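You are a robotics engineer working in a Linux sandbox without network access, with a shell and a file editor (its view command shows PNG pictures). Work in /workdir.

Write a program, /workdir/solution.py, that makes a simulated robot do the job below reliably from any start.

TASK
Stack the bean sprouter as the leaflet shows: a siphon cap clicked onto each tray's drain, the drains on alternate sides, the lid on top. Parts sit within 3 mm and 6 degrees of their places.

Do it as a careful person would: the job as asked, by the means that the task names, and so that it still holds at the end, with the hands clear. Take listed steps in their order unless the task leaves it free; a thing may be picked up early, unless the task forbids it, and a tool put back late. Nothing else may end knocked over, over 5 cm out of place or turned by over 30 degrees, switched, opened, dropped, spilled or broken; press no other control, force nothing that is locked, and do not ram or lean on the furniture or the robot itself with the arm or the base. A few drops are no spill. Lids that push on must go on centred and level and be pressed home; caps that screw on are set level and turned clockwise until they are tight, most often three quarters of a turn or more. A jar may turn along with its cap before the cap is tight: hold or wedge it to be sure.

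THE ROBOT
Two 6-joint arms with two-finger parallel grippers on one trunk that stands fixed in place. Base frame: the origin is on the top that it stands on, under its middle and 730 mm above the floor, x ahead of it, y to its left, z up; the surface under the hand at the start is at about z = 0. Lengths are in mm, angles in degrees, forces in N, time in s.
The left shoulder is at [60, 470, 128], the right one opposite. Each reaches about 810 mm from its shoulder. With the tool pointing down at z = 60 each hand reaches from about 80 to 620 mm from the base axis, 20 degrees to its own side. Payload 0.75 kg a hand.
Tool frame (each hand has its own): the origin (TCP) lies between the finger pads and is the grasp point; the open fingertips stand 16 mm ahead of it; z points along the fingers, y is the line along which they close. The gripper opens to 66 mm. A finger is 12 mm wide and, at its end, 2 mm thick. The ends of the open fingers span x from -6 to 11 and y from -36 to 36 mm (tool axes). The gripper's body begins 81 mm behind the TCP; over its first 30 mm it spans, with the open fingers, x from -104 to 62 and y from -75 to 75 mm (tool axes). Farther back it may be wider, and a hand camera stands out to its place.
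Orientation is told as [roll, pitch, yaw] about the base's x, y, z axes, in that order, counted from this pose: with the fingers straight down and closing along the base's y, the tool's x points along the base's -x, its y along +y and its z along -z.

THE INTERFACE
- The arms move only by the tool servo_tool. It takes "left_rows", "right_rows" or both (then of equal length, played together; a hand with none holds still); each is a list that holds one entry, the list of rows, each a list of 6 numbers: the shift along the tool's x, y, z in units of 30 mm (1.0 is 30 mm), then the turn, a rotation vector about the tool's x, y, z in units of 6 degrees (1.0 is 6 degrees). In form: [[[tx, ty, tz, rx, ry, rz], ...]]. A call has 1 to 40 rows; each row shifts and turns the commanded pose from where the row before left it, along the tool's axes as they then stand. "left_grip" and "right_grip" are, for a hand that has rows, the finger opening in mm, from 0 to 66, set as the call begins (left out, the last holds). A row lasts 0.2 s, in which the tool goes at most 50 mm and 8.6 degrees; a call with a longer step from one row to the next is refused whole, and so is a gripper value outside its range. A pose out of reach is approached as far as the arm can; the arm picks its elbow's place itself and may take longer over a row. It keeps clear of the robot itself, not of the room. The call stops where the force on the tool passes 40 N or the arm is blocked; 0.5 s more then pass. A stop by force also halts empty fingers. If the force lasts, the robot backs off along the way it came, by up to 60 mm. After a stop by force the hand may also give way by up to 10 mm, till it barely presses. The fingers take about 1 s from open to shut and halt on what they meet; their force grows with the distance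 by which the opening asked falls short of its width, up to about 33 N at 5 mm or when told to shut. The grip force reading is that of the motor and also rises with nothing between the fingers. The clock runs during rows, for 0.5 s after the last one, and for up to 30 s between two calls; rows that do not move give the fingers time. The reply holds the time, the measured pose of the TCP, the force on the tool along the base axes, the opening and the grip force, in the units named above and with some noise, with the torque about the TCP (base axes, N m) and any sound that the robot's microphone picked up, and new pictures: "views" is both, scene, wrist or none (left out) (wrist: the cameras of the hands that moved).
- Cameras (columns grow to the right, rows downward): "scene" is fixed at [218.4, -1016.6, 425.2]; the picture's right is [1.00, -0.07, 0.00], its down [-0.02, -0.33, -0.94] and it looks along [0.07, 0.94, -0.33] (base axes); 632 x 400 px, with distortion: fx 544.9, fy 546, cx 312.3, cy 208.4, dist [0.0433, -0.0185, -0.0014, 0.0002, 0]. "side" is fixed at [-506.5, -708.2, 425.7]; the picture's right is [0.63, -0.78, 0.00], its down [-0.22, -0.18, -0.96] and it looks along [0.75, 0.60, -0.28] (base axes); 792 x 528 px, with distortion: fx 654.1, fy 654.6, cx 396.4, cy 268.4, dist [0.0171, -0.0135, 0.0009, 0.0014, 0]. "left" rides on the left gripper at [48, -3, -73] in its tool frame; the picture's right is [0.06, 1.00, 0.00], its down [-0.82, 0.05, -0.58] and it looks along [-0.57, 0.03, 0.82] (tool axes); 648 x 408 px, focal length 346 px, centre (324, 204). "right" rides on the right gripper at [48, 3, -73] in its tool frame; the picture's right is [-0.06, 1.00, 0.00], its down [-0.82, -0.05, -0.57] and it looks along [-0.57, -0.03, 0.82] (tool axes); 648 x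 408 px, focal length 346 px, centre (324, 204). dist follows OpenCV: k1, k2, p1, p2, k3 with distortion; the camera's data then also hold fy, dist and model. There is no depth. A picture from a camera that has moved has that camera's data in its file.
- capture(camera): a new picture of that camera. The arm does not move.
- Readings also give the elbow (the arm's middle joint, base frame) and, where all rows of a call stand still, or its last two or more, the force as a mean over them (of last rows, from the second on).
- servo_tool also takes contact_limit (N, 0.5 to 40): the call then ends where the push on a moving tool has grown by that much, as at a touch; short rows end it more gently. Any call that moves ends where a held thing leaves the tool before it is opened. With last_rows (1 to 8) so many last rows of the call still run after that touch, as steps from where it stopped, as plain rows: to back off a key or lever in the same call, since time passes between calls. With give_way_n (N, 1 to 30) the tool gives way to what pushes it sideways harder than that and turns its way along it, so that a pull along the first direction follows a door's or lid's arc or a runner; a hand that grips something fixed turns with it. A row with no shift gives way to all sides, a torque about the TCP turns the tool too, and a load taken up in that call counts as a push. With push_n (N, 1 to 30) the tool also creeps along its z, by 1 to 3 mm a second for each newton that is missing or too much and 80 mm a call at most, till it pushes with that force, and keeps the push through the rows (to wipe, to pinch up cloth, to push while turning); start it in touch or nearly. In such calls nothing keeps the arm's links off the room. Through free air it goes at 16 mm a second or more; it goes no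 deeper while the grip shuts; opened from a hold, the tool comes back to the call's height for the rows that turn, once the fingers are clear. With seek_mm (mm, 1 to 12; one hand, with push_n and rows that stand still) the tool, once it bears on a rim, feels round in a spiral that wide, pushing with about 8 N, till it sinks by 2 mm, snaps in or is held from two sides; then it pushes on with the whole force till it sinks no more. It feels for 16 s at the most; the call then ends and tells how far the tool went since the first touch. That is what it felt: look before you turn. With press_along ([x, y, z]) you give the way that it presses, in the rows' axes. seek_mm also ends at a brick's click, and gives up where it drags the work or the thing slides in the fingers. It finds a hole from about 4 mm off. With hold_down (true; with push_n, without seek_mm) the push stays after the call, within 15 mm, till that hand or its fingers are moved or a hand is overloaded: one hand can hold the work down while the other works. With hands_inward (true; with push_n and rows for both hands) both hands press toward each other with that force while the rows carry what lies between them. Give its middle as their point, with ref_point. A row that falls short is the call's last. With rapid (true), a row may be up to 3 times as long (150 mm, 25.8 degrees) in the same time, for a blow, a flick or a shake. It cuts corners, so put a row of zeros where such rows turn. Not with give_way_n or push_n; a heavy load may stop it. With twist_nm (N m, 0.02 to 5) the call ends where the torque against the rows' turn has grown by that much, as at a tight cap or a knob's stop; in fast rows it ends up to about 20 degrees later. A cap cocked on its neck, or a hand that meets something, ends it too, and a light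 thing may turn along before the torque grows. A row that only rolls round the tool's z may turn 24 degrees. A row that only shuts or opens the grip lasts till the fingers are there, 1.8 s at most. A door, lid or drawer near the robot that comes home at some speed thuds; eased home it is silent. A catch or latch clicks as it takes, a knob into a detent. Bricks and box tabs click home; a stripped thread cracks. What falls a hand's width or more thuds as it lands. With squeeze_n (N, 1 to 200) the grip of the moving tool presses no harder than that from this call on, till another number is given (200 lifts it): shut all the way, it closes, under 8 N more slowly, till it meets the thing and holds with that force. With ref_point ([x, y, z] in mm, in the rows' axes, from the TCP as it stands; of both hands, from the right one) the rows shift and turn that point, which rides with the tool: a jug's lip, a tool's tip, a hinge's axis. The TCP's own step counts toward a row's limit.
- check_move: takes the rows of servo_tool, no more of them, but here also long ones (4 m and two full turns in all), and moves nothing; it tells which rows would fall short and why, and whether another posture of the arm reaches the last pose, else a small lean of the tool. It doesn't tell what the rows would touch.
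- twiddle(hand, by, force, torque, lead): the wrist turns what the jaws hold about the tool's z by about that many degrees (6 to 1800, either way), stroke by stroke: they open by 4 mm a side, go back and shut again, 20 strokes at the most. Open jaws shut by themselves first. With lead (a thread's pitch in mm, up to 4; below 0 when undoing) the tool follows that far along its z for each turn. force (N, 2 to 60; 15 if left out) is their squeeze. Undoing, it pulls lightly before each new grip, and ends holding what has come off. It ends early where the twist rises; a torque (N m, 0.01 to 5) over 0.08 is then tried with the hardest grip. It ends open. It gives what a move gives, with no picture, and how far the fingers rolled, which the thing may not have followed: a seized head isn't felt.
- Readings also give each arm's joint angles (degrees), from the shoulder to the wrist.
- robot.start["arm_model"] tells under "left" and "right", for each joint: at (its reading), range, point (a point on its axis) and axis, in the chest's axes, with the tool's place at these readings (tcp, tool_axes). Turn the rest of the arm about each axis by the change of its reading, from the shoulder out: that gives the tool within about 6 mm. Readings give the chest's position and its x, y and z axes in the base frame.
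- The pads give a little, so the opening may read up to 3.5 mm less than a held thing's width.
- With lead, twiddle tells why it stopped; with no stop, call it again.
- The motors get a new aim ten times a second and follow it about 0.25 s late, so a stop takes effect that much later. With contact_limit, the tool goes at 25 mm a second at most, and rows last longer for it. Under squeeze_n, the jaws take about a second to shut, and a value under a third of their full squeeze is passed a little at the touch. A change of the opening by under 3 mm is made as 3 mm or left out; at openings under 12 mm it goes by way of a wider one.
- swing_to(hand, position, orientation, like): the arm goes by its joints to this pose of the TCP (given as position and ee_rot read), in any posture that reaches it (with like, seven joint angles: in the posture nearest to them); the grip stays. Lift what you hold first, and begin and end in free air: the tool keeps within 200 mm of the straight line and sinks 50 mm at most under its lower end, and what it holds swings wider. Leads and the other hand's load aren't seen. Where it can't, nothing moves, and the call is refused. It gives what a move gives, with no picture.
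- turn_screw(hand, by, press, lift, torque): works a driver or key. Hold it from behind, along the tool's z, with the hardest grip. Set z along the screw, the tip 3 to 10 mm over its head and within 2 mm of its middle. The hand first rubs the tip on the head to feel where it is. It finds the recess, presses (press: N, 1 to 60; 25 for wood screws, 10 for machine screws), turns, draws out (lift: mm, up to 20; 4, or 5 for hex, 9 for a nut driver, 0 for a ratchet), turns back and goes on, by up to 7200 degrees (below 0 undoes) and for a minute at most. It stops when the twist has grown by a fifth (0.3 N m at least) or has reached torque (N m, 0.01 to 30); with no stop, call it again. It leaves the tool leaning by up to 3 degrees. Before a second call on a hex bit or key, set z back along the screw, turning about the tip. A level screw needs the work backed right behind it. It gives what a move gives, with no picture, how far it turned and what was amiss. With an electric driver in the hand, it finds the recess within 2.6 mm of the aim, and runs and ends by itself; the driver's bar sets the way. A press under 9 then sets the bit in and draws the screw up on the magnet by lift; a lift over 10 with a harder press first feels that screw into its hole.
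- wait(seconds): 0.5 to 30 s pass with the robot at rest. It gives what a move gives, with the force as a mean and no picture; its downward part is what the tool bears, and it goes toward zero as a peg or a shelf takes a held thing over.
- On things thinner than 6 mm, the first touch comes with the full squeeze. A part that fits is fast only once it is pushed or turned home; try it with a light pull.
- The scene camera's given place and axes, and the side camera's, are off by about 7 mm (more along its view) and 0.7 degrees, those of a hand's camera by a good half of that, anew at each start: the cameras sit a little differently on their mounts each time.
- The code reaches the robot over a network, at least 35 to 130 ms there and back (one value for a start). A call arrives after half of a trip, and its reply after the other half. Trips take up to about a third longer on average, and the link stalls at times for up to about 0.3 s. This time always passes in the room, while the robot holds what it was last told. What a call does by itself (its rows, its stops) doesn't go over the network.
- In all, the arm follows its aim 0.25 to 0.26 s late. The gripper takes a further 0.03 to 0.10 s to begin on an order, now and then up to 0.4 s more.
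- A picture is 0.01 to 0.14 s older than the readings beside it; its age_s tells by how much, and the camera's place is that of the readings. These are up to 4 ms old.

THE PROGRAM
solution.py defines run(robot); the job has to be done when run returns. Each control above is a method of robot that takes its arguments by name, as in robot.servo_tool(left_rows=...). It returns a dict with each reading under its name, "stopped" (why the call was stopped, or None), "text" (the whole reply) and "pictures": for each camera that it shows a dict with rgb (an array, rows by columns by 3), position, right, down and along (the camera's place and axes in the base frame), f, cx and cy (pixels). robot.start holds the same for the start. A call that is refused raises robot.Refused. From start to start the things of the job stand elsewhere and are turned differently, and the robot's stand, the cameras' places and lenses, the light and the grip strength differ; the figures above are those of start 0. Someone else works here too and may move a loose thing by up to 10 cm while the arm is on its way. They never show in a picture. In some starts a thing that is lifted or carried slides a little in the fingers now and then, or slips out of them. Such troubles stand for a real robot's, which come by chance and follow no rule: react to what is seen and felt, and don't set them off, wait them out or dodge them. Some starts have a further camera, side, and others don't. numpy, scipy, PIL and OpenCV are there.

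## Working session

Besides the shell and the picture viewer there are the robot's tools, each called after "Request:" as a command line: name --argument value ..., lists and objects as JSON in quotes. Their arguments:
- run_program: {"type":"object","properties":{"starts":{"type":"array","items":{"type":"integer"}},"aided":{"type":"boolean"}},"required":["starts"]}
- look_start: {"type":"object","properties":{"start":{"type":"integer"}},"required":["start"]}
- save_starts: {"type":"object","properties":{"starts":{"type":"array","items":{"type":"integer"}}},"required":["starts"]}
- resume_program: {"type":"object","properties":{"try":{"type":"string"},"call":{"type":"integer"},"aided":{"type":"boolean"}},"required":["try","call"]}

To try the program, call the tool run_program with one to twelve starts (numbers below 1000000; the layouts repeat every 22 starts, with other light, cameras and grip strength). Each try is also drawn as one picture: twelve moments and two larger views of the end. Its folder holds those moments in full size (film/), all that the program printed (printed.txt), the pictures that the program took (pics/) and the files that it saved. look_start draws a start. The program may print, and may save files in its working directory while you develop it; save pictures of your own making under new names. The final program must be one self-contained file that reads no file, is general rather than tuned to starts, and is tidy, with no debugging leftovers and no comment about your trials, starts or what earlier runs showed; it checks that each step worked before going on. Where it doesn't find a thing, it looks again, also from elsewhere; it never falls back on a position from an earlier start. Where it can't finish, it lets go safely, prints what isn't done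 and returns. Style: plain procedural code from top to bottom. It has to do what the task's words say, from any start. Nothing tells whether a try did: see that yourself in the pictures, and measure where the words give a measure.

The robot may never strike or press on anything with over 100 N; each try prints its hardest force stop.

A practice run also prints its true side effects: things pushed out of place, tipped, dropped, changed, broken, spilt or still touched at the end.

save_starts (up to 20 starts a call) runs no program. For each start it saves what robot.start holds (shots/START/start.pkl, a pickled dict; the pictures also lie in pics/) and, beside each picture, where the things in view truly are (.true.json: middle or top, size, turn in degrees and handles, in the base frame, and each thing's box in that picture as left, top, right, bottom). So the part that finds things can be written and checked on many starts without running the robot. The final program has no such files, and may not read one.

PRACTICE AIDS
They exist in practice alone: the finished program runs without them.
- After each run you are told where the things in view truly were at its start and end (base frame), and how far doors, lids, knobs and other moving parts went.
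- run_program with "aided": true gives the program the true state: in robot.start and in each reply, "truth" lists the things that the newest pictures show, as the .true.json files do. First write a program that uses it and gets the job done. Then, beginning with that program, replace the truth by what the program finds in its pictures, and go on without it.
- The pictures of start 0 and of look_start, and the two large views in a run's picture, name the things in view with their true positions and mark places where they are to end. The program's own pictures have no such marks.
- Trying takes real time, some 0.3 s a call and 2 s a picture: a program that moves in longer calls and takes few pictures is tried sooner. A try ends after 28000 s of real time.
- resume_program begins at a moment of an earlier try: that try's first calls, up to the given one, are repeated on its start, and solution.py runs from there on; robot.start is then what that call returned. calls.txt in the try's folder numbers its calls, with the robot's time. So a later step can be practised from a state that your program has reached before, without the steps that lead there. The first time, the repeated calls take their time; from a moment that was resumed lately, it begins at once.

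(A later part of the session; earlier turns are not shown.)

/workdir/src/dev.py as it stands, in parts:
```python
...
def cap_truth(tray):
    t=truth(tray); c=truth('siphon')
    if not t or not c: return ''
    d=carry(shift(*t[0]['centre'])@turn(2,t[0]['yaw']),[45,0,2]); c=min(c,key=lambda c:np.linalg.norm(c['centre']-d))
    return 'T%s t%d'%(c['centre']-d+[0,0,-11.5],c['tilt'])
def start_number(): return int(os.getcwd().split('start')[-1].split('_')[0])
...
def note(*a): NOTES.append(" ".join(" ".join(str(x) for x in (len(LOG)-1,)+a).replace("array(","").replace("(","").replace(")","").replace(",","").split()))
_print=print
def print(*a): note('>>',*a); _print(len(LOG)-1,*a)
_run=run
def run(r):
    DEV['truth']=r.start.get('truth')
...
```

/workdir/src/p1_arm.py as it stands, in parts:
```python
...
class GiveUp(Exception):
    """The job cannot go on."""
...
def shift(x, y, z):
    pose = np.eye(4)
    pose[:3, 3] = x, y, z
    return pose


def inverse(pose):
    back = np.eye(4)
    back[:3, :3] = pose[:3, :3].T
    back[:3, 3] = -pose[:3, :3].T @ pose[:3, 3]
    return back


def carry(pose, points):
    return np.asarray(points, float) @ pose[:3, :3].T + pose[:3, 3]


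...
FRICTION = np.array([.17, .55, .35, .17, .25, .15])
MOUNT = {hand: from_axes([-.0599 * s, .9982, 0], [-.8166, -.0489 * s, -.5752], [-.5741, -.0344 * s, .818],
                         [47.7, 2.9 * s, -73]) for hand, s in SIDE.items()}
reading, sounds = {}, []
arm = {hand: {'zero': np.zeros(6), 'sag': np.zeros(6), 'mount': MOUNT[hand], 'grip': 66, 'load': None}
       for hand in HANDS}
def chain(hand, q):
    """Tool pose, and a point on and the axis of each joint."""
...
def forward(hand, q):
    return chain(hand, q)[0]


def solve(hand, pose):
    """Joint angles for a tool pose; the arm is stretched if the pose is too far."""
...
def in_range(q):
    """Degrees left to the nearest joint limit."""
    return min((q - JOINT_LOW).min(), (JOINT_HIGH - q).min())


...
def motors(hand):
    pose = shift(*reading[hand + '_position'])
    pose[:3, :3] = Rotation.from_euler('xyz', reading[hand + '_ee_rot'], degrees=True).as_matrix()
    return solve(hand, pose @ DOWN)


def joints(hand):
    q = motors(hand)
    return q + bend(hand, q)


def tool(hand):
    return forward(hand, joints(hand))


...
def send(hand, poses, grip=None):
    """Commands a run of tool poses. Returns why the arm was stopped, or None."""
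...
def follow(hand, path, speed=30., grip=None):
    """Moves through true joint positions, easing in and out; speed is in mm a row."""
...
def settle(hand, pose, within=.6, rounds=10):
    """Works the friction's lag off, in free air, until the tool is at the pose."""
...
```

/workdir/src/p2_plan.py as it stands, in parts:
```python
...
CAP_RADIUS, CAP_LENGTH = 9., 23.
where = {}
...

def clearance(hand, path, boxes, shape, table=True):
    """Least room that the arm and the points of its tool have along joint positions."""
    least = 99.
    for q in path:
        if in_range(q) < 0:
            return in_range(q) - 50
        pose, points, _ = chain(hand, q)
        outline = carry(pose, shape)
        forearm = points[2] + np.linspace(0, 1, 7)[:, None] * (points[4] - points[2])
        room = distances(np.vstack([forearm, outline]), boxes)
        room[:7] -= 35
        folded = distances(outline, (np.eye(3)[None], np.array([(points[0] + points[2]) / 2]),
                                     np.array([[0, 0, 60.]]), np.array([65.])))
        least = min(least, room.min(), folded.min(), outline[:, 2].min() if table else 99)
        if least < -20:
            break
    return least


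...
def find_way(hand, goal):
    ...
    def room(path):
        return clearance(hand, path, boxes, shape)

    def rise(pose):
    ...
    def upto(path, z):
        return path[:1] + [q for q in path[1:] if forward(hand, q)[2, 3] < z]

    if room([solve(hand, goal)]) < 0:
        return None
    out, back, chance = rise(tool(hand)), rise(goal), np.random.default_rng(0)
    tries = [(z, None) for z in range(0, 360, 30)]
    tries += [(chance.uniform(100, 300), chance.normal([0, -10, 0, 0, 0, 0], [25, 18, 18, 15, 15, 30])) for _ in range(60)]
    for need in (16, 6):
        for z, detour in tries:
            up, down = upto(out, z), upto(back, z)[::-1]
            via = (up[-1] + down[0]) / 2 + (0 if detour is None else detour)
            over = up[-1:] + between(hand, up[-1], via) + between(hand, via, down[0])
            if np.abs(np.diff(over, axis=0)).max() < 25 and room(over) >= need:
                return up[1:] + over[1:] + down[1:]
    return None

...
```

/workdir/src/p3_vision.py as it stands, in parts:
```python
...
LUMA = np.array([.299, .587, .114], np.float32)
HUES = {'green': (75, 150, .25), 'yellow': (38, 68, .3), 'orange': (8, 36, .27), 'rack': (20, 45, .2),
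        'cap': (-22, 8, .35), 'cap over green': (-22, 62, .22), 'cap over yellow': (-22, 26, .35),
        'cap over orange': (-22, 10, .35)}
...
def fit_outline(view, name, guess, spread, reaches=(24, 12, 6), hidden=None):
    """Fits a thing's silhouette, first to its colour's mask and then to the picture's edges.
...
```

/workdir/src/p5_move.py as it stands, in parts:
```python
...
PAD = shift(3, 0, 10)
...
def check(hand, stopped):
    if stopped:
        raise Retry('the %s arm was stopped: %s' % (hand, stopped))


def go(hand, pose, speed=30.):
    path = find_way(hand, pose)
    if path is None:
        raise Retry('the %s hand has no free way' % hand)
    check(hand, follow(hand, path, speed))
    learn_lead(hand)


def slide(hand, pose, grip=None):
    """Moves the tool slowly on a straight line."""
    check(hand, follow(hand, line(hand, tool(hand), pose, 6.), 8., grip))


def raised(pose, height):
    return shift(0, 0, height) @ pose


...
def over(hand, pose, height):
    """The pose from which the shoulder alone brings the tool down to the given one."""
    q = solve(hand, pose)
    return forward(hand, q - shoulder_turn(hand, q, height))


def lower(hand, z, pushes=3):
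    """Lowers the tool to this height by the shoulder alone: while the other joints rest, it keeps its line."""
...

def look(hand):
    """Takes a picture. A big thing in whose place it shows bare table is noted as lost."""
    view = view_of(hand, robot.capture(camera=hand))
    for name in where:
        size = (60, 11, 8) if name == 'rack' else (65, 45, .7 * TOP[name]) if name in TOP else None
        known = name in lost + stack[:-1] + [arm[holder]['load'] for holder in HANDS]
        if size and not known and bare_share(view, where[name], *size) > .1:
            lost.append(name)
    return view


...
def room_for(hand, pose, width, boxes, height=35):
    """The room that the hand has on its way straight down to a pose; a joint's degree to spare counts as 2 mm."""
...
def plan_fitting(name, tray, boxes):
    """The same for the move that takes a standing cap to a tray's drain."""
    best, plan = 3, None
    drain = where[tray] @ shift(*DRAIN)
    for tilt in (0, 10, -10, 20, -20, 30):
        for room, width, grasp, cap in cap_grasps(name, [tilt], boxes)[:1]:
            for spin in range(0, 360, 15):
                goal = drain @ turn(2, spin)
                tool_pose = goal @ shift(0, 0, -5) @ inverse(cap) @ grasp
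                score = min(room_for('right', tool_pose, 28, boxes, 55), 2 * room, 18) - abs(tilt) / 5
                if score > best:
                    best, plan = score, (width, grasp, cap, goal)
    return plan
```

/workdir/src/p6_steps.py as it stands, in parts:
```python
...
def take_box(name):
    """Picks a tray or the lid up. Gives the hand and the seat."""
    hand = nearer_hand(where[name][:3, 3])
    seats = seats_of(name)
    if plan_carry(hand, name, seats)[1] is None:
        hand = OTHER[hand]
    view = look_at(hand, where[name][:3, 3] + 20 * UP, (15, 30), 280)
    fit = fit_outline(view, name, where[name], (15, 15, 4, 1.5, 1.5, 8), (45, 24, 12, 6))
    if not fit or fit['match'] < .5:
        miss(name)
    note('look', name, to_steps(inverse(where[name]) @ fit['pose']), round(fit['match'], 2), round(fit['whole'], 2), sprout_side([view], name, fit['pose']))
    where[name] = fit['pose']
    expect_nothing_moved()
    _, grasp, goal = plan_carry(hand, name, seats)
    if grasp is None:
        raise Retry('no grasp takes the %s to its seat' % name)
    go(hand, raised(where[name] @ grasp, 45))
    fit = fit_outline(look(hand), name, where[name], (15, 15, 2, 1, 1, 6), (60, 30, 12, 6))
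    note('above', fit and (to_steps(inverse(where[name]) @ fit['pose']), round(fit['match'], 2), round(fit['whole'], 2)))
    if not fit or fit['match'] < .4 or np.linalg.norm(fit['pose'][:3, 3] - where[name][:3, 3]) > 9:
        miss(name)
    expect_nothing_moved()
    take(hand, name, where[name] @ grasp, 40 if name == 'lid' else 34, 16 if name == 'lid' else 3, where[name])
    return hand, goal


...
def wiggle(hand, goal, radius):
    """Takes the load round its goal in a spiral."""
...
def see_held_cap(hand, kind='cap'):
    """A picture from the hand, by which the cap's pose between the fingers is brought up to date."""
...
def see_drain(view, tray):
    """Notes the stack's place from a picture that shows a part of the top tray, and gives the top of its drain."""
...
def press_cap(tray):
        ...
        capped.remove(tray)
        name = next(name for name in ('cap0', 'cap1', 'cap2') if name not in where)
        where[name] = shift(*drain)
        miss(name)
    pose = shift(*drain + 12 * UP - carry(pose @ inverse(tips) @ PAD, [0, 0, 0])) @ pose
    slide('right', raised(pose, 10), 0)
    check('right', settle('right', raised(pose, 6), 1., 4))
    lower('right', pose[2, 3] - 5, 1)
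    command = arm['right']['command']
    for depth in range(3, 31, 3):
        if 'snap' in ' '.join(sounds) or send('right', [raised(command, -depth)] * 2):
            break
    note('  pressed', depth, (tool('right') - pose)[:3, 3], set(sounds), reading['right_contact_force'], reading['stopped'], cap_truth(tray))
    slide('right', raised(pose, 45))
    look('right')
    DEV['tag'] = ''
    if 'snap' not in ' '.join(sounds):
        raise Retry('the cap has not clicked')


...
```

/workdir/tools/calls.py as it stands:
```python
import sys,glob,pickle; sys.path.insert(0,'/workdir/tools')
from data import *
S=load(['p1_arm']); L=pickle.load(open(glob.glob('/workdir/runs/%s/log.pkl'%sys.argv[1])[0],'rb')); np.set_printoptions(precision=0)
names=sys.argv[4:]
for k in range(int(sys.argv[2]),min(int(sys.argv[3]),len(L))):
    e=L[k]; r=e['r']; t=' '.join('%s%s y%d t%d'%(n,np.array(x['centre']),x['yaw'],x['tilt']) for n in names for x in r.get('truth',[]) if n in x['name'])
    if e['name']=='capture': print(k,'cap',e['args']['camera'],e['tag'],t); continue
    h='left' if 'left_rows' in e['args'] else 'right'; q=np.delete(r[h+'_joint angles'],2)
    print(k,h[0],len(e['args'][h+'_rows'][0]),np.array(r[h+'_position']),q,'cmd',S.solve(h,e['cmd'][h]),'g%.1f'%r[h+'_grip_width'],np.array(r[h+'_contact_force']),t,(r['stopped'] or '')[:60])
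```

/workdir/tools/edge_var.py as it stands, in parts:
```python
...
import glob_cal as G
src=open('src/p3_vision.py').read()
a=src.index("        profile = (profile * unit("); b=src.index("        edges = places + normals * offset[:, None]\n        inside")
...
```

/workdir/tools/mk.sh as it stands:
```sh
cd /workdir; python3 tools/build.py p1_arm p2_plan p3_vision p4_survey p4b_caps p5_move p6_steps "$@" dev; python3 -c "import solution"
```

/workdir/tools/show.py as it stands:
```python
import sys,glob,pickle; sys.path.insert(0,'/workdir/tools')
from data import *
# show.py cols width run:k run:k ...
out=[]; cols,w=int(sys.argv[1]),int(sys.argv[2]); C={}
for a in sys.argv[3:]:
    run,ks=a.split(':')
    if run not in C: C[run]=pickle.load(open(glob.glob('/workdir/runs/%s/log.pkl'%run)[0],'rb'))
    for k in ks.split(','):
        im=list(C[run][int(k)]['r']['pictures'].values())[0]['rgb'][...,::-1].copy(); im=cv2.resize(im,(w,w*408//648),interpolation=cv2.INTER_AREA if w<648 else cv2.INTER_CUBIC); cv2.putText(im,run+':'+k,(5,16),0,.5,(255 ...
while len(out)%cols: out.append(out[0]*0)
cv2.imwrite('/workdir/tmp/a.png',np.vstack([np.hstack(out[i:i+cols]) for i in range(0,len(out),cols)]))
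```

```bash
cd /workdir
python3 - <<'E'
s=open('src/p3_vision.py').read()
s=s.replace("'orange': (8, 36, .27)","'orange': (8, 31, .27)").replace("'cap over yellow': (-22, 26, .35)","'cap over yellow': (-22, 35, .35)")
open('src/p3_vision.py','w').write(s)
s=open('src/p2_plan.py').read()
s=s.replace("def clearance(hand, path, boxes, shape, table=True):","def clearance(hand, path, boxes, shape, table=True, spare=0):").replace("""        if in_range(q) < 0:
            return in_range(q) - 50""","""        if in_range(q) < spare:
            return -50""")
s=s.replace("        return clearance(hand, path, boxes, shape)\n","        return clearance(hand, path, boxes, shape, spare=min(0, in_range(joints(hand)) - 1))\n").replace("for need in (16, 6):","for need in (16, 6, 0):")
open('src/p2_plan.py','w').write(s)
s=open('src/p5_move.py').read()
s=s.replace("room_for('right', tool_pose, 28, boxes, 55)","room_for('right', tool_pose, 28, boxes, 72)")
s=s.replace('''def look(hand):''','''def bear_down(hand, force):
    """Adds to the joints' commands what it takes for the fingertips to push straight down harder by this force."""
    pose, points, axes = chain(hand, motors(hand))
    torque = -force * np.cross(axes, carry(pose @ PAD, [0, 0, 6]) - points)[:, 2] / 1000
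    command = solve(hand, arm[hand]['command'])
    return send(hand, [forward(hand, command + share * torque / STIFFNESS) for share in (.33, .67, 1)])


def look(hand):''')
open('src/p5_move.py','w').write(s)
s=open('src/p1_arm.py').read()
s=s.replace("MOUNT = {","STIFFNESS = np.array([1., 4, 4, .3, .7, .3])\nMOUNT = {",1)
open('src/p1_arm.py','w').write(s)
s=open('src/p6_steps.py').read()
s=s.replace("fit = fit_outline(look(hand), name, where[name], (15, 15, 2, 1, 1, 6), (60, 30, 12, 6))","fit = fit_outline(look(hand), name, where[name], (8, 8, 2, 1, 1, 4), (20, 10, 6))")
s=s.replace("""    command = arm['right']['command']
    for depth in range(3, 31, 3):
        if 'snap' in ' '.join(sounds) or send('right', [raised(command, -depth)] * 2):
            break
""","""    for depth in range(8):
        if 'snap' in ' '.join(sounds) or bear_down('right', 4):
            break
""")
open('src/p6_steps.py','w').write(s)
E
cat > src/x_slip.py <<'E'

def slip_on(tray, goal):
    state = arm['right']; h='right'; rng=np.random.default_rng(start_number())
    mouth = shift(0, 0, -CAP_LENGTH / 2)
    see_held_cap('right')
    go('right', raised(goal, 55) @ inverse(state['held'] @ mouth))
    for k in range(24):
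        goal[:3, 3] = see_drain(see_held_cap('right', 'cap over ' + tray), tray)
        pose = goal @ shift(*rng.normal(0,.8,2), 0) @ inverse(state['held'] @ mouth)
        slide('right', raised(pose, 10))
        check('right', settle('right', over('right', pose, 6), .8, 5))
        off=lambda:(tool('right') @ state['held'] @ mouth)[:3, 3] - goal[:3, 3]
        a=off(); t0=cap_truth(tray); zs=[]; S=k%3
        if S==0:
            lower(h,pose[2,3]-6,1); zs.append(off()[2])
            for i in range(4):
                if off()[2]<-6: break
                bear_down(h,4); zs.append(off()[2])
        if S==1:
            lower(h,pose[2,3]-6,1); zs.append(off()[2])
            for rad in (1.5,3):
                if off()[2]<-5: break
                wiggle(h,raised(pose,-7)@state['held'],rad); zs.append(off()[2])
        if S==2:
            share=np.linspace(0,1,25)[1:]
            path=[solve(h,shift(1.5*np.cos(a_)*min(1,4*(1-s)),1.5*np.sin(a_)*min(1,4*(1-s)),2-11*s)@pose) for s,a_ in zip(share,6*np.pi*share)]
            follow(h,path,2.); zs.append(off()[2])
        note('RES',S,a[:2],t0,np.array(zs),cap_truth(tray),reading['right_contact_force'][2])
        slide('right', raised(pose, 55))
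    raise GiveUp('end')
E
sh tools/mk.sh x_slip
```

```text
(no output)
```

Request:
run_program --starts '[3,4,11]' --aided true

```text
start 3: the program ran to its end; ended at 910 s after 429 calls; force stops 0; side effects: sp siphon1 is still touched; picture: runs/020_start3/film.png
truly, at the start (base frame, mm): sprouter drip dish middle [296.0, 5.0, 23.0], turned -71.0 degrees; green sprouting tray middle [296.0, 185.0, 23.0], turned -5.0 degrees; yellow sprouting tray middle [294.0, 372.0, 23.0], turned -156.0 degrees; orange sprouting tray middle [239.0, -182.0, 23.0], turned 1.0 degrees; vented sprouter lid middle [364.0, -416.0, 15.0], turned 157.0 degrees; siphon cap middle [186.0, -297.0, 9.0], turned -163.0 degrees; siphon cap middle [382.0, -168.0, 9.0], turned -153.0 degrees; siphon cap middle [190.0, -375.0, 9.0], turned 62.0 degrees; peg rack middle [278.0, -278.0, 9.0], turned -90.0 degrees; leaflet middle [543.0, -4.0, 133.0], turned -94.0 degrees
truly, at the end (base frame, mm): sprouter drip dish middle [295.0, 5.0, 23.0], turned -71.0 degrees; green sprouting tray middle [295.0, 5.0, 62.0], turned 109.0 degrees; yellow sprouting tray middle [294.0, 372.0, 23.0], turned -156.0 degrees; orange sprouting tray middle [239.0, -182.0, 23.0], turned 1.0 degrees; vented sprouter lid middle [364.0, -416.0, 15.0], turned 157.0 degrees; siphon cap middle [186.0, -297.0, 9.0], turned -163.0 degrees; siphon cap middle [281.0, 47.0, 145.0], turned 179.0 degrees; siphon cap middle [190.0, -375.0, 9.0], turned 62.0 degrees; leaflet middle [543.0, -4.0, 133.0], turned -94.0 degrees; peg rack middle [278.0, -278.0, 9.0], turned -90.0 degrees
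59 Trying again: the left arm was stopped: stopped in row 6 (left hand): the held thing left the tool; the commanded pose is now the measured one.
82 Trying again: the left arm was stopped: stopped in row 6 (left hand): the held thing left the tool; the commanded pose is now the measured one.
429 Giving up: end. Not done: click a cap into the green tray; stack the yellow tray; click a cap into the yellow tray; stack the orange tray; click a cap into the orange tray; put the lid on; clear the hands.

start 4: the program ran to its end; ended at 909 s after 423 calls; force stops 0; side effects: sp siphon2 is still touched; picture: runs/020_start4/film.png
truly, at the start (base frame, mm): sprouter drip dish middle [250.0, 29.0, 23.0], turned -26.0 degrees; green sprouting tray middle [194.0, 204.0, 23.0], turned 7.0 degrees; yellow sprouting tray middle [267.0, 413.0, 23.0], turned 31.0 degrees; orange sprouting tray middle [231.0, -148.0, 23.0], turned 88.0 degrees; vented sprouter lid middle [382.0, -409.0, 15.0], turned 125.0 degrees; siphon cap middle [332.0, -126.0, 9.0], turned 145.0 degrees; siphon cap middle [148.0, -150.0, 9.0], turned -126.0 degrees; siphon cap middle [135.0, -87.0, 9.0], turned 15.0 degrees; leaflet middle [533.0, 106.0, 133.0], turned -79.0 degrees; peg rack middle [278.0, -278.0, 9.0], turned -90.0 degrees
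truly, at the end (base frame, mm): sprouter drip dish middle [247.0, 17.0, 23.0], turned -35.0 degrees; green sprouting tray middle [246.0, 18.0, 62.0], turned -35.0 degrees; yellow sprouting tray middle [267.0, 413.0, 23.0], turned 31.0 degrees; orange sprouting tray middle [231.0, -148.0, 23.0], turned 88.0 degrees; vented sprouter lid middle [382.0, -409.0, 15.0], turned 125.0 degrees; siphon cap middle [332.0, -126.0, 9.0], turned 145.0 degrees; siphon cap middle [148.0, -150.0, 9.0], turned -126.0 degrees; siphon cap middle [285.0, -9.0, 128.0], turned 178.0 degrees; leaflet middle [533.0, 106.0, 133.0], turned -79.0 degrees; peg rack middle [278.0, -278.0, 9.0], turned -90.0 degrees
52 Trying again: green is not where it was.
95 Trying again: the green does not go into its seat.
423 Giving up: end. Not done: click a cap into the green tray; stack the yellow tray; click a cap into the yellow tray; stack the orange tray; click a cap into the orange tray; put the lid on; clear the hands.

start 11: the program ran to its end; ended at 1003 s after 413 calls; force stops 0; side effects: sp siphon0 is still touched; picture: runs/020_start11/film.png
truly, at the start (base frame, mm): sprouter drip dish middle [194.0, 38.0, 23.0], turned 70.0 degrees; green sprouting tray middle [280.0, 318.0, 23.0], turned -108.0 degrees; yellow sprouting tray middle [464.0, 321.0, 23.0], turned 115.0 degrees; orange sprouting tray middle [314.0, -144.0, 23.0], turned 1.0 degrees; vented sprouter lid middle [362.0, -424.0, 15.0], turned -61.0 degrees; siphon cap middle [162.0, -163.0, 9.0], turned -114.0 degrees; siphon cap middle [334.0, -44.0, 9.0], turned -72.0 degrees; siphon cap middle [275.0, -269.0, 9.0], turned 37.0 degrees; peg rack middle [177.0, -288.0, 9.0], turned -56.0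 degrees; leaflet middle [541.0, -55.0, 133.0], turned -100.0 degrees
truly, at the end (base frame, mm): sprouter drip dish middle [194.0, 30.0, 23.0], turned 69.0 degrees; green sprouting tray middle [193.0, 29.0, 62.0], turned -111.0 degrees; yellow sprouting tray middle [464.0, 321.0, 23.0], turned 115.0 degrees; orange sprouting tray middle [314.0, -144.0, 23.0], turned 1.0 degrees; vented sprouter lid middle [362.0, -424.0, 15.0], turned -61.0 degrees; siphon cap middle [181.0, -11.0, 127.0], turned -176.0 degrees; siphon cap middle [334.0, -44.0, 9.0], turned -72.0 degrees; siphon cap middle [275.0, -269.0, 9.0], turned 37.0 degrees; peg rack middle [177.0, -288.0, 9.0], turned -56.0 degrees; leaflet middle [541.0, -55.0, 133.0], turned -100.0 degrees
413 Giving up: end. Not done: click a cap into the green tray; stack the yellow tray; click a cap into the yellow tray; stack the orange tray; click a cap into the orange tray; put the lid on; clear the hands.
```

```bash
cd /workdir && for s in 0 1 2; do grep -h "RES $s" runs/020_start*/notes.txt | cut -d' ' -f3- ; done
```

```text
0 [-0.8 1.5] T[-0.6 2.3 7.5] t2 [ -0.7 -1.8 -10.6] T[ -0.6 -0.7 -10.5] t3 4.8
0 [0.9 0.3] T[2.1 1. 5.5] t2 [-0.1 -0.7 -8.7] T[ 1.1 -1. -8.5] t3 4.9
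0 [0.1 0.5] T[2.1 2. 5.5] t0 [ -0.5 -1.2 -11.5] T[ 0.1 -1. -11.5] t5 6.3
0 [-0.1 0.3] T[2.1 2. 5.5] t1 [ -0.7 -2.2 -10. ] T[ 1.1 0. -9.5] t2 6.5
0 [ 0.5 -0.7] T[0.1 1. 5.5] t2 [-2. -7.2] T[ 0.1 0. -7.5] t1 3.1
0 [0.5 1.2] T[5.4 3.3 7.5] t3 [-1.5 -1.8 -1.9 -1.9 -2.5] T[ 5.4 2.3 -0.5] t1 21.6
0 [-0.3 2.6] T[2.4 5.3 7.5] t4 [ 0.9 0.4 0.3 -0.1 -0.6] T[ 2.4 5.3 -0.5] t2 21.9
0 [0.6 1.3] T[3.1 3. 5.5] t3 [ 1.1 0.6 0.1 -0. -0.4] T[ 3.1 3. -0.5] t1 22.2
0 [-0.9 -1.6] T[-1.3 -3.5 6.5] t1 [-0.7 -0.7 -0.9 -4.5 -9.1] T[ 0.4 -10.3 -3.5] t28 16.7
0 [-0.5 1.7] T[-0.3 -1.5 11.5] t31 [-3.7 -3.7 -3.9 -4. -4.4] T[-1.3 -2.5 1.5] t29 28.2
0 [-0.7 0.1] T[-0.3 -2.5 12.5] t30 [-0.9 -6.4] T[ 1.7 -4.5 -0.5] t29 3.4
0 [-0.4 0.1] T[-0.3 -1.5 9.5] t30 [ 0.3 -4.8 -10.6] T[ 0.7 -6.5 -4.5] t29 3.4
0 [0.7 1.7] T[ 0.7 -1.5 15.5] t31 [-4.2 -4.2 -4.4 -4.5 -4.8] T[ 0.7 -2.5 1.5] t29 25.1
0 [-0.9 0.9] T[-0.3 -1.5 13.5] t29 [ -4.8 -4.9 -5. -5. -19.7] T[ 1.7 -5.5 -6.5] t31 13.6
0 [0.8 3.6] T[-0.3 4.5 19.5] t35 [-0.9 -3.2 -9.5] T[0.7 0.5 2.5] t33 12.4
0 [-0.9 0.7] T[-2.3 0.5 18.5] t35 [ 1.8 -4.4 -9.6] T[ 0.7 -1.5 2.5] t33 2.8
0 [0.6 1.3] T[0.2 1. 6.5] t2 [-1.5 -6.3] T[-0.8 0. -6.5] t1 4.7
0 [0.7 2.2] T[-0.1 1.4 6.5] t3 [ -2.2 -11.1] T[ -0.1 -1.6 -12.5] t2 -1.6
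0 [0.5 0.9] T[1.3 0.1 3.5] t3 [ -4.1 -10.7] T[ -0.7 0.1 -12.5] t3 -0.6
0 [-0.3 -0.5] T[ 0.3 -0.9 3.5] t4 [ -0.4 -12.1] T[ -0.4 -1.2 -14.5] t3 -1.9
0 [ 0.1 -1.1] T[ 0.6 -2.2 4.5] t4 [-5.7 -9.1] T[ 0.6 -1.2 -11.5] t4 0.9
0 [1.1 1.3] T[1.4 1.2 2.5] t5 [ -0.3 -4.4 -10.6] T[ 0.4 -0.8 -12.5] t4 0.7
0 [-0.6 -0.8] T[ 0.4 -1.8 4.5] t5 [ -0. -0.5 -12.7] T[ -0.2 -0.2 -14.5] t2 3.4
0 [-0.6 0.5] T[-0.7 0.5 2.5] t4 [ -0.7 -1.3 -10.8] T[ -0.3 -0.8 -12.5] t3 0.4
1 [0.8 1.9] T[2.1 3. 5.5] t2 [-0.5 -4.9 -6.4] T[ 1.1 2. -5.5] t8 -2.8
1 [2.1 1.3] T[4.1 3. 5.5] t2 [ 0.5 -1.4 -6.3] T[ 1.1 0. -6.5] t6 1.2
1 [0.1 0.4] T[1.4 1.3 5.5] t2 [ 0.3 -2.1 -5.5] T[ 0.1 0. -5.5] t3 0.2
1 [ 1.1 -1.1] T[3.1 1. 6.5] t1 [-0.4 -0.6 -3.3] T[ 2.1 2. -2.5] t5 5.0
1 [0.5 2.2] T[2.1 4. 6.5] t2 [ 0.5 -0.5 -8.7] T[ 0.4 1.3 -8.5] t9 3.2
1 [ 0.5 -0.2] T[3.4 2.3 6.5] t3 [2. 1.1 0.6] T[4.4 8.3 0.5] t4 11.6
1 [1. 0.4] T[3.4 3.3 6.5] t3 [1.1 0.8 0.6] T[8.1 6. 1.5] t3 8.4
1 [ 0.4 -0.4] T[3.1 2. 6.5] t3 [ 1.7 0.6 -0.2] T[8.1 6. 0.5] t3 6.6
1 [0.3 0.7] T[ 0.4 -1.3 12.5] t31 [-1.1 -4.1 -6.7] T[ 2.7 -6.5 -0.5] t30 -3.4
1 [3.5 2.6] T[ 3.7 -0.5 13.5] t31 [ 0.1 -2.5 -3.7] T[ 3.7 -0.5 2.5] t30 7.6
1 [-0.3 0.5] T[ 0.7 -1.5 11.5] t30 [-2.9 -0.7 -4.5] T[ 0.7 -2.5 1.5] t30 -1.4
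1 [1.1 0.5] T[ 0.7 -2.5 11.5] t31 [-5.4] T[ 0.7 -3.5 0.5] t30 -0.3
1 [ 0.5 -1.1] T[ 0.7 -3.5 15.5] t28 [-2.1 -5.8] T[ 0.7 -1.5 2.5] t28 -3.0
1 [1. 0.] T[-0.3 -0.5 19.5] t34 [ 2.1 -1.2 -4.9] T[-2.3 -2.5 8.5] t33 -3.8
1 [-2. 1.4] T[-3.3 1.5 18.5] t35 [-4. -1.1 -4.5] T[-5.3 1.5 7.5] t34 -2.8
1 [-0.1 0.1] T[-1.3 0.5 19.5] t35 [-2. -7.5] T[-4.3 2.5 4.5] t34 -7.7
1 [2.1 0.2] T[ 2.6 -0.3 4.5] t3 [ 0.1 -4.3 -6.7] T[ 1.9 -0.6 -7.5] t8 -2.5
1 [-0.1 1.8] T[0.3 1.1 5.5] t3 [-4.9 -7. ] T[-0.1 -0.6 -8.5] t3 -0.2
1 [-0.2 2.8] T[-0.7 2.1 5.5] t3 [ 2.1 4.6 -8.7] T[ 1.3 -0.9 -10.5] t2 -1.8
1 [-0.6 -0.4] T[-0.4 -1.2 3.5] t3 [-0.3 -6.7] T[ 0.6 0.8 -8.5] t4 -2.1
1 [-0.6 0.2] T[ 0. -0.5 4.5] t5 [-0.6 -5.1] T[ 0.4 0.2 -7.5] t4 2.5
1 [-0.4 1.1] T[0.4 0.2 1.5] t5 [-1.6 0.5 -0.3] T[ 2.4 0.2 -2.5] t5 5.9
1 [0.3 0.4] T[ 0.8 -0.2 5.5] t3 [-1.6 -3.1 -5.4] T[-0.2 -1.2 -6.5] t3 -4.4
1 [-0.9 0.1] T[-0.3 -0.8 4.5] t4 [-1. -1.4 -8.5] T[ 0.7 -0.8 -10.5] t4 -1.5
2 [ 0.9 -0. ] T[2.1 1. 5.5] t1 [-7.] T[ 0.1 0. -7.5] t2 -0.1
2 [1.6 2.3] T[3.1 3. 6.5] t1 [0.1] T[ 1.1 6. -0.5] t2 13.6
2 [1.8 1.3] T[4.1 2. 6.5] t1 [-0.6] T[0.1 5. 0.5] t1 11.4
2 [0.8 1.4] T[2.1 3. 6.5] t3 [-2.1] T[ 1.1 3. -1.5] t5 10.7
2 [-0.1 -1.4] T[3.4 0.3 4.5] t1 [-3.7] T[ 0.4 1.3 -2.5] t5 8.7
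2 [-0.6 0.4] T[2.4 3.3 4.5] t3 [0.5] T[6.4 6.3 1.5] t4 10.4
2 [-0.4 0.4] T[3.1 3. 5.5] t3 [0.8] T[5.1 5. 1.5] t3 10.5
2 [-2.1 -0. ] T[1.1 3. 6.5] t3 [0.4] T[7.1 5. 1.5] t4 13.8
2 [-0.6 0.8] T[-1.3 -1.5 13.5] t31 [-3.6] T[ 0.7 -0.5 2.5] t31 5.7
2 [-0.3 0.3] T[ 0.7 -2.5 12.5] t31 [-3.6] T[ 0.7 -1.5 2.5] t30 7.7
2 [-0.1 1.1] T[-0.3 -1.5 12.5] t31 [-8.8] T[ 2.7 -4.5 -2.5] t30 -2.3
2 [ 0.2 -0.4] T[-0.3 -3.5 14.5] t31 [-3.2] T[-0.3 0.5 2.5] t31 0.1
2 [1.5 1.7] T[ 2.7 -0.5 15.5] t28 [-6.] T[-2.3 0.5 2.5] t28 -1.8
2 [1. 1.3] T[-0.3 0.5 19.5] t34 [-8.9] T[-3.3 2.5 3.5] t34 -3.1
2 [0.8 0.6] T[-0.3 0.5 18.5] t35 [-8.1] T[-1.3 0.5 4.5] t34 -6.3
2 [ 1.6 -0. ] T[-0.3 -0.5 20.5] t35 [-7.4] T[-1.3 3.5 5.5] t35 1.0
2 [-1.3 1.4] T[-1.1 1.4 4.5] t3 [-10.7] T[ -1.1 -0.6 -12.5] t3 -2.4
2 [1.2 2.2] T[0.9 1.4 5.5] t3 [-12.4] T[ -0.7 0.1 -14.5] t2 3.8
2 [-0.6 2.2] T[0.3 1.1 4.5] t3 [-8.8] T[ -0.7 -0.9 -10.5] t3 4.8
2 [-0.1 1.6] T[0.6 0.8 5.5] t4 [-11.2] T[ -0.4 -1.2 -13.5] t4 5.9
2 [ 0.4 -2.3] T[ 1.4 -1.8 5.5] t5 [-9.3] T[ 0.4 -0.8 -11.5] t4 4.4
2 [0.5 0.7] T[1.4 1.2 3.5] t5 [-11.6] T[ 0.4 0.2 -14.5] t4 0.8
2 [1.2 2.5] T[1.8 1.8 4.5] t4 [-7.1] T[ 0.3 -0.5 -8.5] t3 4.4
2 [0.7 0.5] T[1.7 0.2 4.5] t4 [-12.] T[ 0.1 -0.2 -13.5] t4 2.9
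```

```bash
cd /workdir && grep -v -e RES runs/020_start3/notes.txt | awk '$1>48 && $1<112' | cut -c1-130; python3 tools/calls.py 020_start3 56 61 green;  python3 tools/calls.py 020_start3 79 84 green; grep -e 'in hand' -e tray -e RES runs/020_start3/notes.txt | tail -12; grep -v -e RES runs/020_start4/notes.txt | awk '$1>62 && $1<135' | cut -c1-130
```

```text
50 look green [-0.4 -0.7 1.4 0.6 0.3 -0.2] 0.78 0.7 2.495767116546631
52 above [ 0.3 -1.2 -0.3 -0.5 -0.1 -0. ] 0.98 0.29
58 grip green 2.5 [-1. 0.1 1.3]
59 !! stopped in row 6 left hand: the held thing left the tool; the commanded pose is now the
59 >> Trying again: the left arm was stopped: stopped in row 6 left hand: the held thing left the tool; the commanded pose is now 
71 found green [298.4 188.8 -0.2] -3.5702312244104646 0.7237154313510046 1.5356759154274773
73 look green [ 0.1 0.1 1.3 0.5 0.1 -0.3] 0.78 0.7 2.6153953075408936
75 above [-0.6 -1.7 -0.5 -0.6 0.2 -0.3] 0.89 0.27
81 grip green 2.5 [-0.8 -0.3 1.2]
82 !! stopped in row 6 left hand: the held thing left the tool; the commanded pose is now the
82 >> Trying again: the left arm was stopped: stopped in row 6 left hand: the held thing left the tool; the commanded pose is now 
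94 found green [298.4 190.3 -0.4] -3.408640787618609 0.5503653359088249 1.5373988317950333
96 look green [-0.1 0.4 1.3 0.7 0.2 -0.3] 0.82 0.73 2.6302497386932373
98 above [ 0.2 -1.7 0. -0.5 0. -0.1] 0.86 0.25
104 grip green 2.5 [ 0.3 -0.6 0.3]
107 ref [-1.1 0. 0.6 -0.4 -0.4 0. ] 0.89 0.81
109 watch [ 1.5 0.2 27.2 0. -0.6 0.3] 0.88 gap 28.0
56 l 5 [297. 235.  49.] [  44.    5.  120.    1.   54. -143.] cmd [-44.   6. 120.  -1.  55. 143.] g34.0 [ 1. -2.  7.] green[296. 185.  23.] y-5 t0 
57 l 2 [296. 237.  45.] [  44.    6.  120.    1.   54. -143.] cmd [-44.   6. 120.  -1.  54. 143.] g34.0 [ 1. -2.  8.] green[296. 185.  23.] y-5 t0 
58 l 5 [296. 237.  44.] [  44.    6.  120.    1.   54. -143.] cmd [-44.   6. 120.  -1.  54. 143.] g2.5 [-2.  2.  5.] green[296. 185.  23.] y-5 t0 
59 l 6 [295. 238.  68.] [  44.    3.  118.    1.   59. -143.] cmd [-44.   2. 118.  -1.  59. 142.] g0.0 [-4.  3. -1.] green[295. 186.  23.] y-4 t0 stopped in row 6 (left hand): the held thing left the tool; 
60 l 5 [296. 238.  68.] [  44.    3.  118.    1.   59. -143.] cmd [-44.   3. 118.  -1.  59. 142.] g0.0 [-4.  2. -2.] green[295. 186.  23.] y-4 t0 
79 l 5 [296. 238.  48.] [  44.    5.  121.    1.   53. -142.] cmd [-44.   6. 121.  -1.  53. 142.] g33.7 [ 2. -1.  7.] green[295. 186.  23.] y-4 t0 
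80 l 2 [295. 239.  44.] [  44.    5.  121.    1.   53. -143.] cmd [-44.   6. 121.  -1.  54. 142.] g33.7 [-1.  1.  4.] green[295. 186.  23.] y-4 t0 
81 l 5 [295. 239.  44.] [  44.    5.  121.    1.   53. -143.] cmd [-44.   6. 121.  -1.  54. 142.] g2.5 [-3.  2.  3.] green[295. 187.  23.] y-4 t0 
82 l 6 [295. 239.  68.] [  44.    3.  119.    1.   58. -142.] cmd [-44.   2. 118.  -1.  59. 142.] g0.0 [-4.  3. -2.] green[295. 188.  23.] y-4 t0 stopped in row 6 (left hand): the held thing left the tool; 
83 l 5 [295. 239.  68.] [  44.    3.  119.    1.   58. -142.] cmd [-44.   3. 119.  -1.  58. 142.] g0.0 [-4.  4. -2.] green[295. 188.  23.] y-4 t0 
396 tray [ 0.2 0.1 0.9 0. 0.2 -0.1] 0.94 0.54
402 RES 2 [0.8 0.6] T[-0.3 0.5 18.5] t35 [-8.1] T[-1.3 0.5 4.5] t34 -6.3
404 in hand [-2.3 0.3 0.4 0.2 8.4 0. ] 0.28 0.13
404 tray [ 0. -0.1 1.1 -0. 0.2 0. ] 0.95 0.54
412 RES 0 [-0.9 0.7] T[-2.3 0.5 18.5] t35 [ 1.8 -4.4 -9.6] T[ 0.7 -1.5 2.5] t33 2.8
414 in hand [-2.3 0.2 0.3 0.1 8.2 0. ] 0.28 0.13
414 tray [-0. 0.3 1.1 0. 0.2 -0. ] 0.97 0.56
419 RES 1 [-0.1 0.1] T[-1.3 0.5 19.5] t35 [-2. -7.5] T[-4.3 2.5 4.5] t34 -7.7
421 in hand [-2.3 0.3 0.4 0.2 8.2 0.1] 0.29 0.13
421 tray [-0.5 -0. 1.2 0. 0.2 -0.1] 0.88 0.5
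428 RES 2 [ 1.6 -0. ] T[-0.3 -0.5 20.5] t35 [-7.4] T[-1.3 3.5 5.5] t35 1.0
429 >> Giving up: end. Not done: click a cap into the green tray; stack the yellow tray; click a cap into the yellow tray; stack the orange tray; click a cap into the orange tray; put the lid on; clear the hands.
63 look green [-1.5 0.2 -0.1 1.2 -0.2 0.1] 0.7 0.62 2.35518479347229
65 above [-0.1 -0.5 0.1 -0.9 0. -0.3] 0.92 0.2
73 grip green 2.3 [ 0.2 -0.5 1.1]
76 ref [-0.8 0.1 -1.5 -0.1 -0.5 -0. ] 0.93 0.8
78 watch [-3.4 1.3 26.2 0.4 0.6 -0.3] 0.86 gap 27.3
82 watch [-1.5 0.8 9.6 0. -0.1 0. ] 0.82 gap 9.8
84 watch [ 0.8 -1.2 12.2 -0.5 -0.7 0. ] 0.83 gap 13.6
88 watch [ 0.1 -1.4 2. 0.3 -1. 0.3] 0.84 gap 3.6
91 watch [-2. -0.8 1.5 0.1 -1.2 -0.2] 0.83 gap 3.1
95 watch [-3.4 -1.4 1.6 0.2 -1.2 0.2] 0.79 gap 3.3
95 >> Trying again: the green does not go into its seat.
107 look green [-0.9 0.3 0.6 -0.3 0.1 0.1] 0.69 0.63 2.266479015350342
109 above [ 0.3 -0.1 -0. -0.7 0. 0. ] 0.96 0.2
115 grip green 2.3 [ 0. -1.2 0.4]
118 ref [ 3.8 0.6 -1.3 -0.2 -0.6 0.5] 0.92 0.86
120 watch [-0.5 1.8 25.7 -0.4 -0.2 -0.1] 0.84 gap 26.3
124 watch [-1.3 0.8 10.5 -0. 0.2 -0.2] 0.85 gap 10.8
128 watch [ 0.4 -0.4 11.4 -0.5 -0.4 0.3] 0.85 gap 12.3
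132 watch [-0.4 -0.1 1.2 0.2 -0.8 0. ] 0.87 gap 2.3
```

```bash
cd /workdir && a=$(grep 'tray' runs/020_start3/notes.txt | tail -1 | cut -d' ' -f1); b=$(grep 'tray \[' runs/020_start3/notes.txt | head -1 | cut -d' ' -f1); c=$(grep 'tray \[' runs/020_start4/notes.txt | sed -n 2p | cut -d' ' -f1); python3 tools/show.py 2 648 020_start3:$b,$a 020_start4:$c,$(grep watch runs/020_start4/notes.txt | sed -n 6p | cut -d' ' -f1)
```

```text
Traceback (most recent call last):
  File "/workdir/tools/show.py", line 9, in <module>
    im=list(C[run][int(k)]['r']['pictures'].values())[0]['rgb'][...,::-1].copy(); im=cv2.resize(im,(w,w*408//648),interpolation=cv2.INTER_AREA if w<648 else cv2.INTER_CUBIC); cv2.putText(im,run+':'+k,(5,16),0,.5,(255,255,255),2); cv2.putText(im,run+':'+k,(5,16),0,.5,(0,0,0),1); out.append(im)
       ~~~~~~~~~~~~~~~~~~~~~~~~~~~~~~~~~~~~~~~~~~~~~~^^^
IndexError: list index out of range
```

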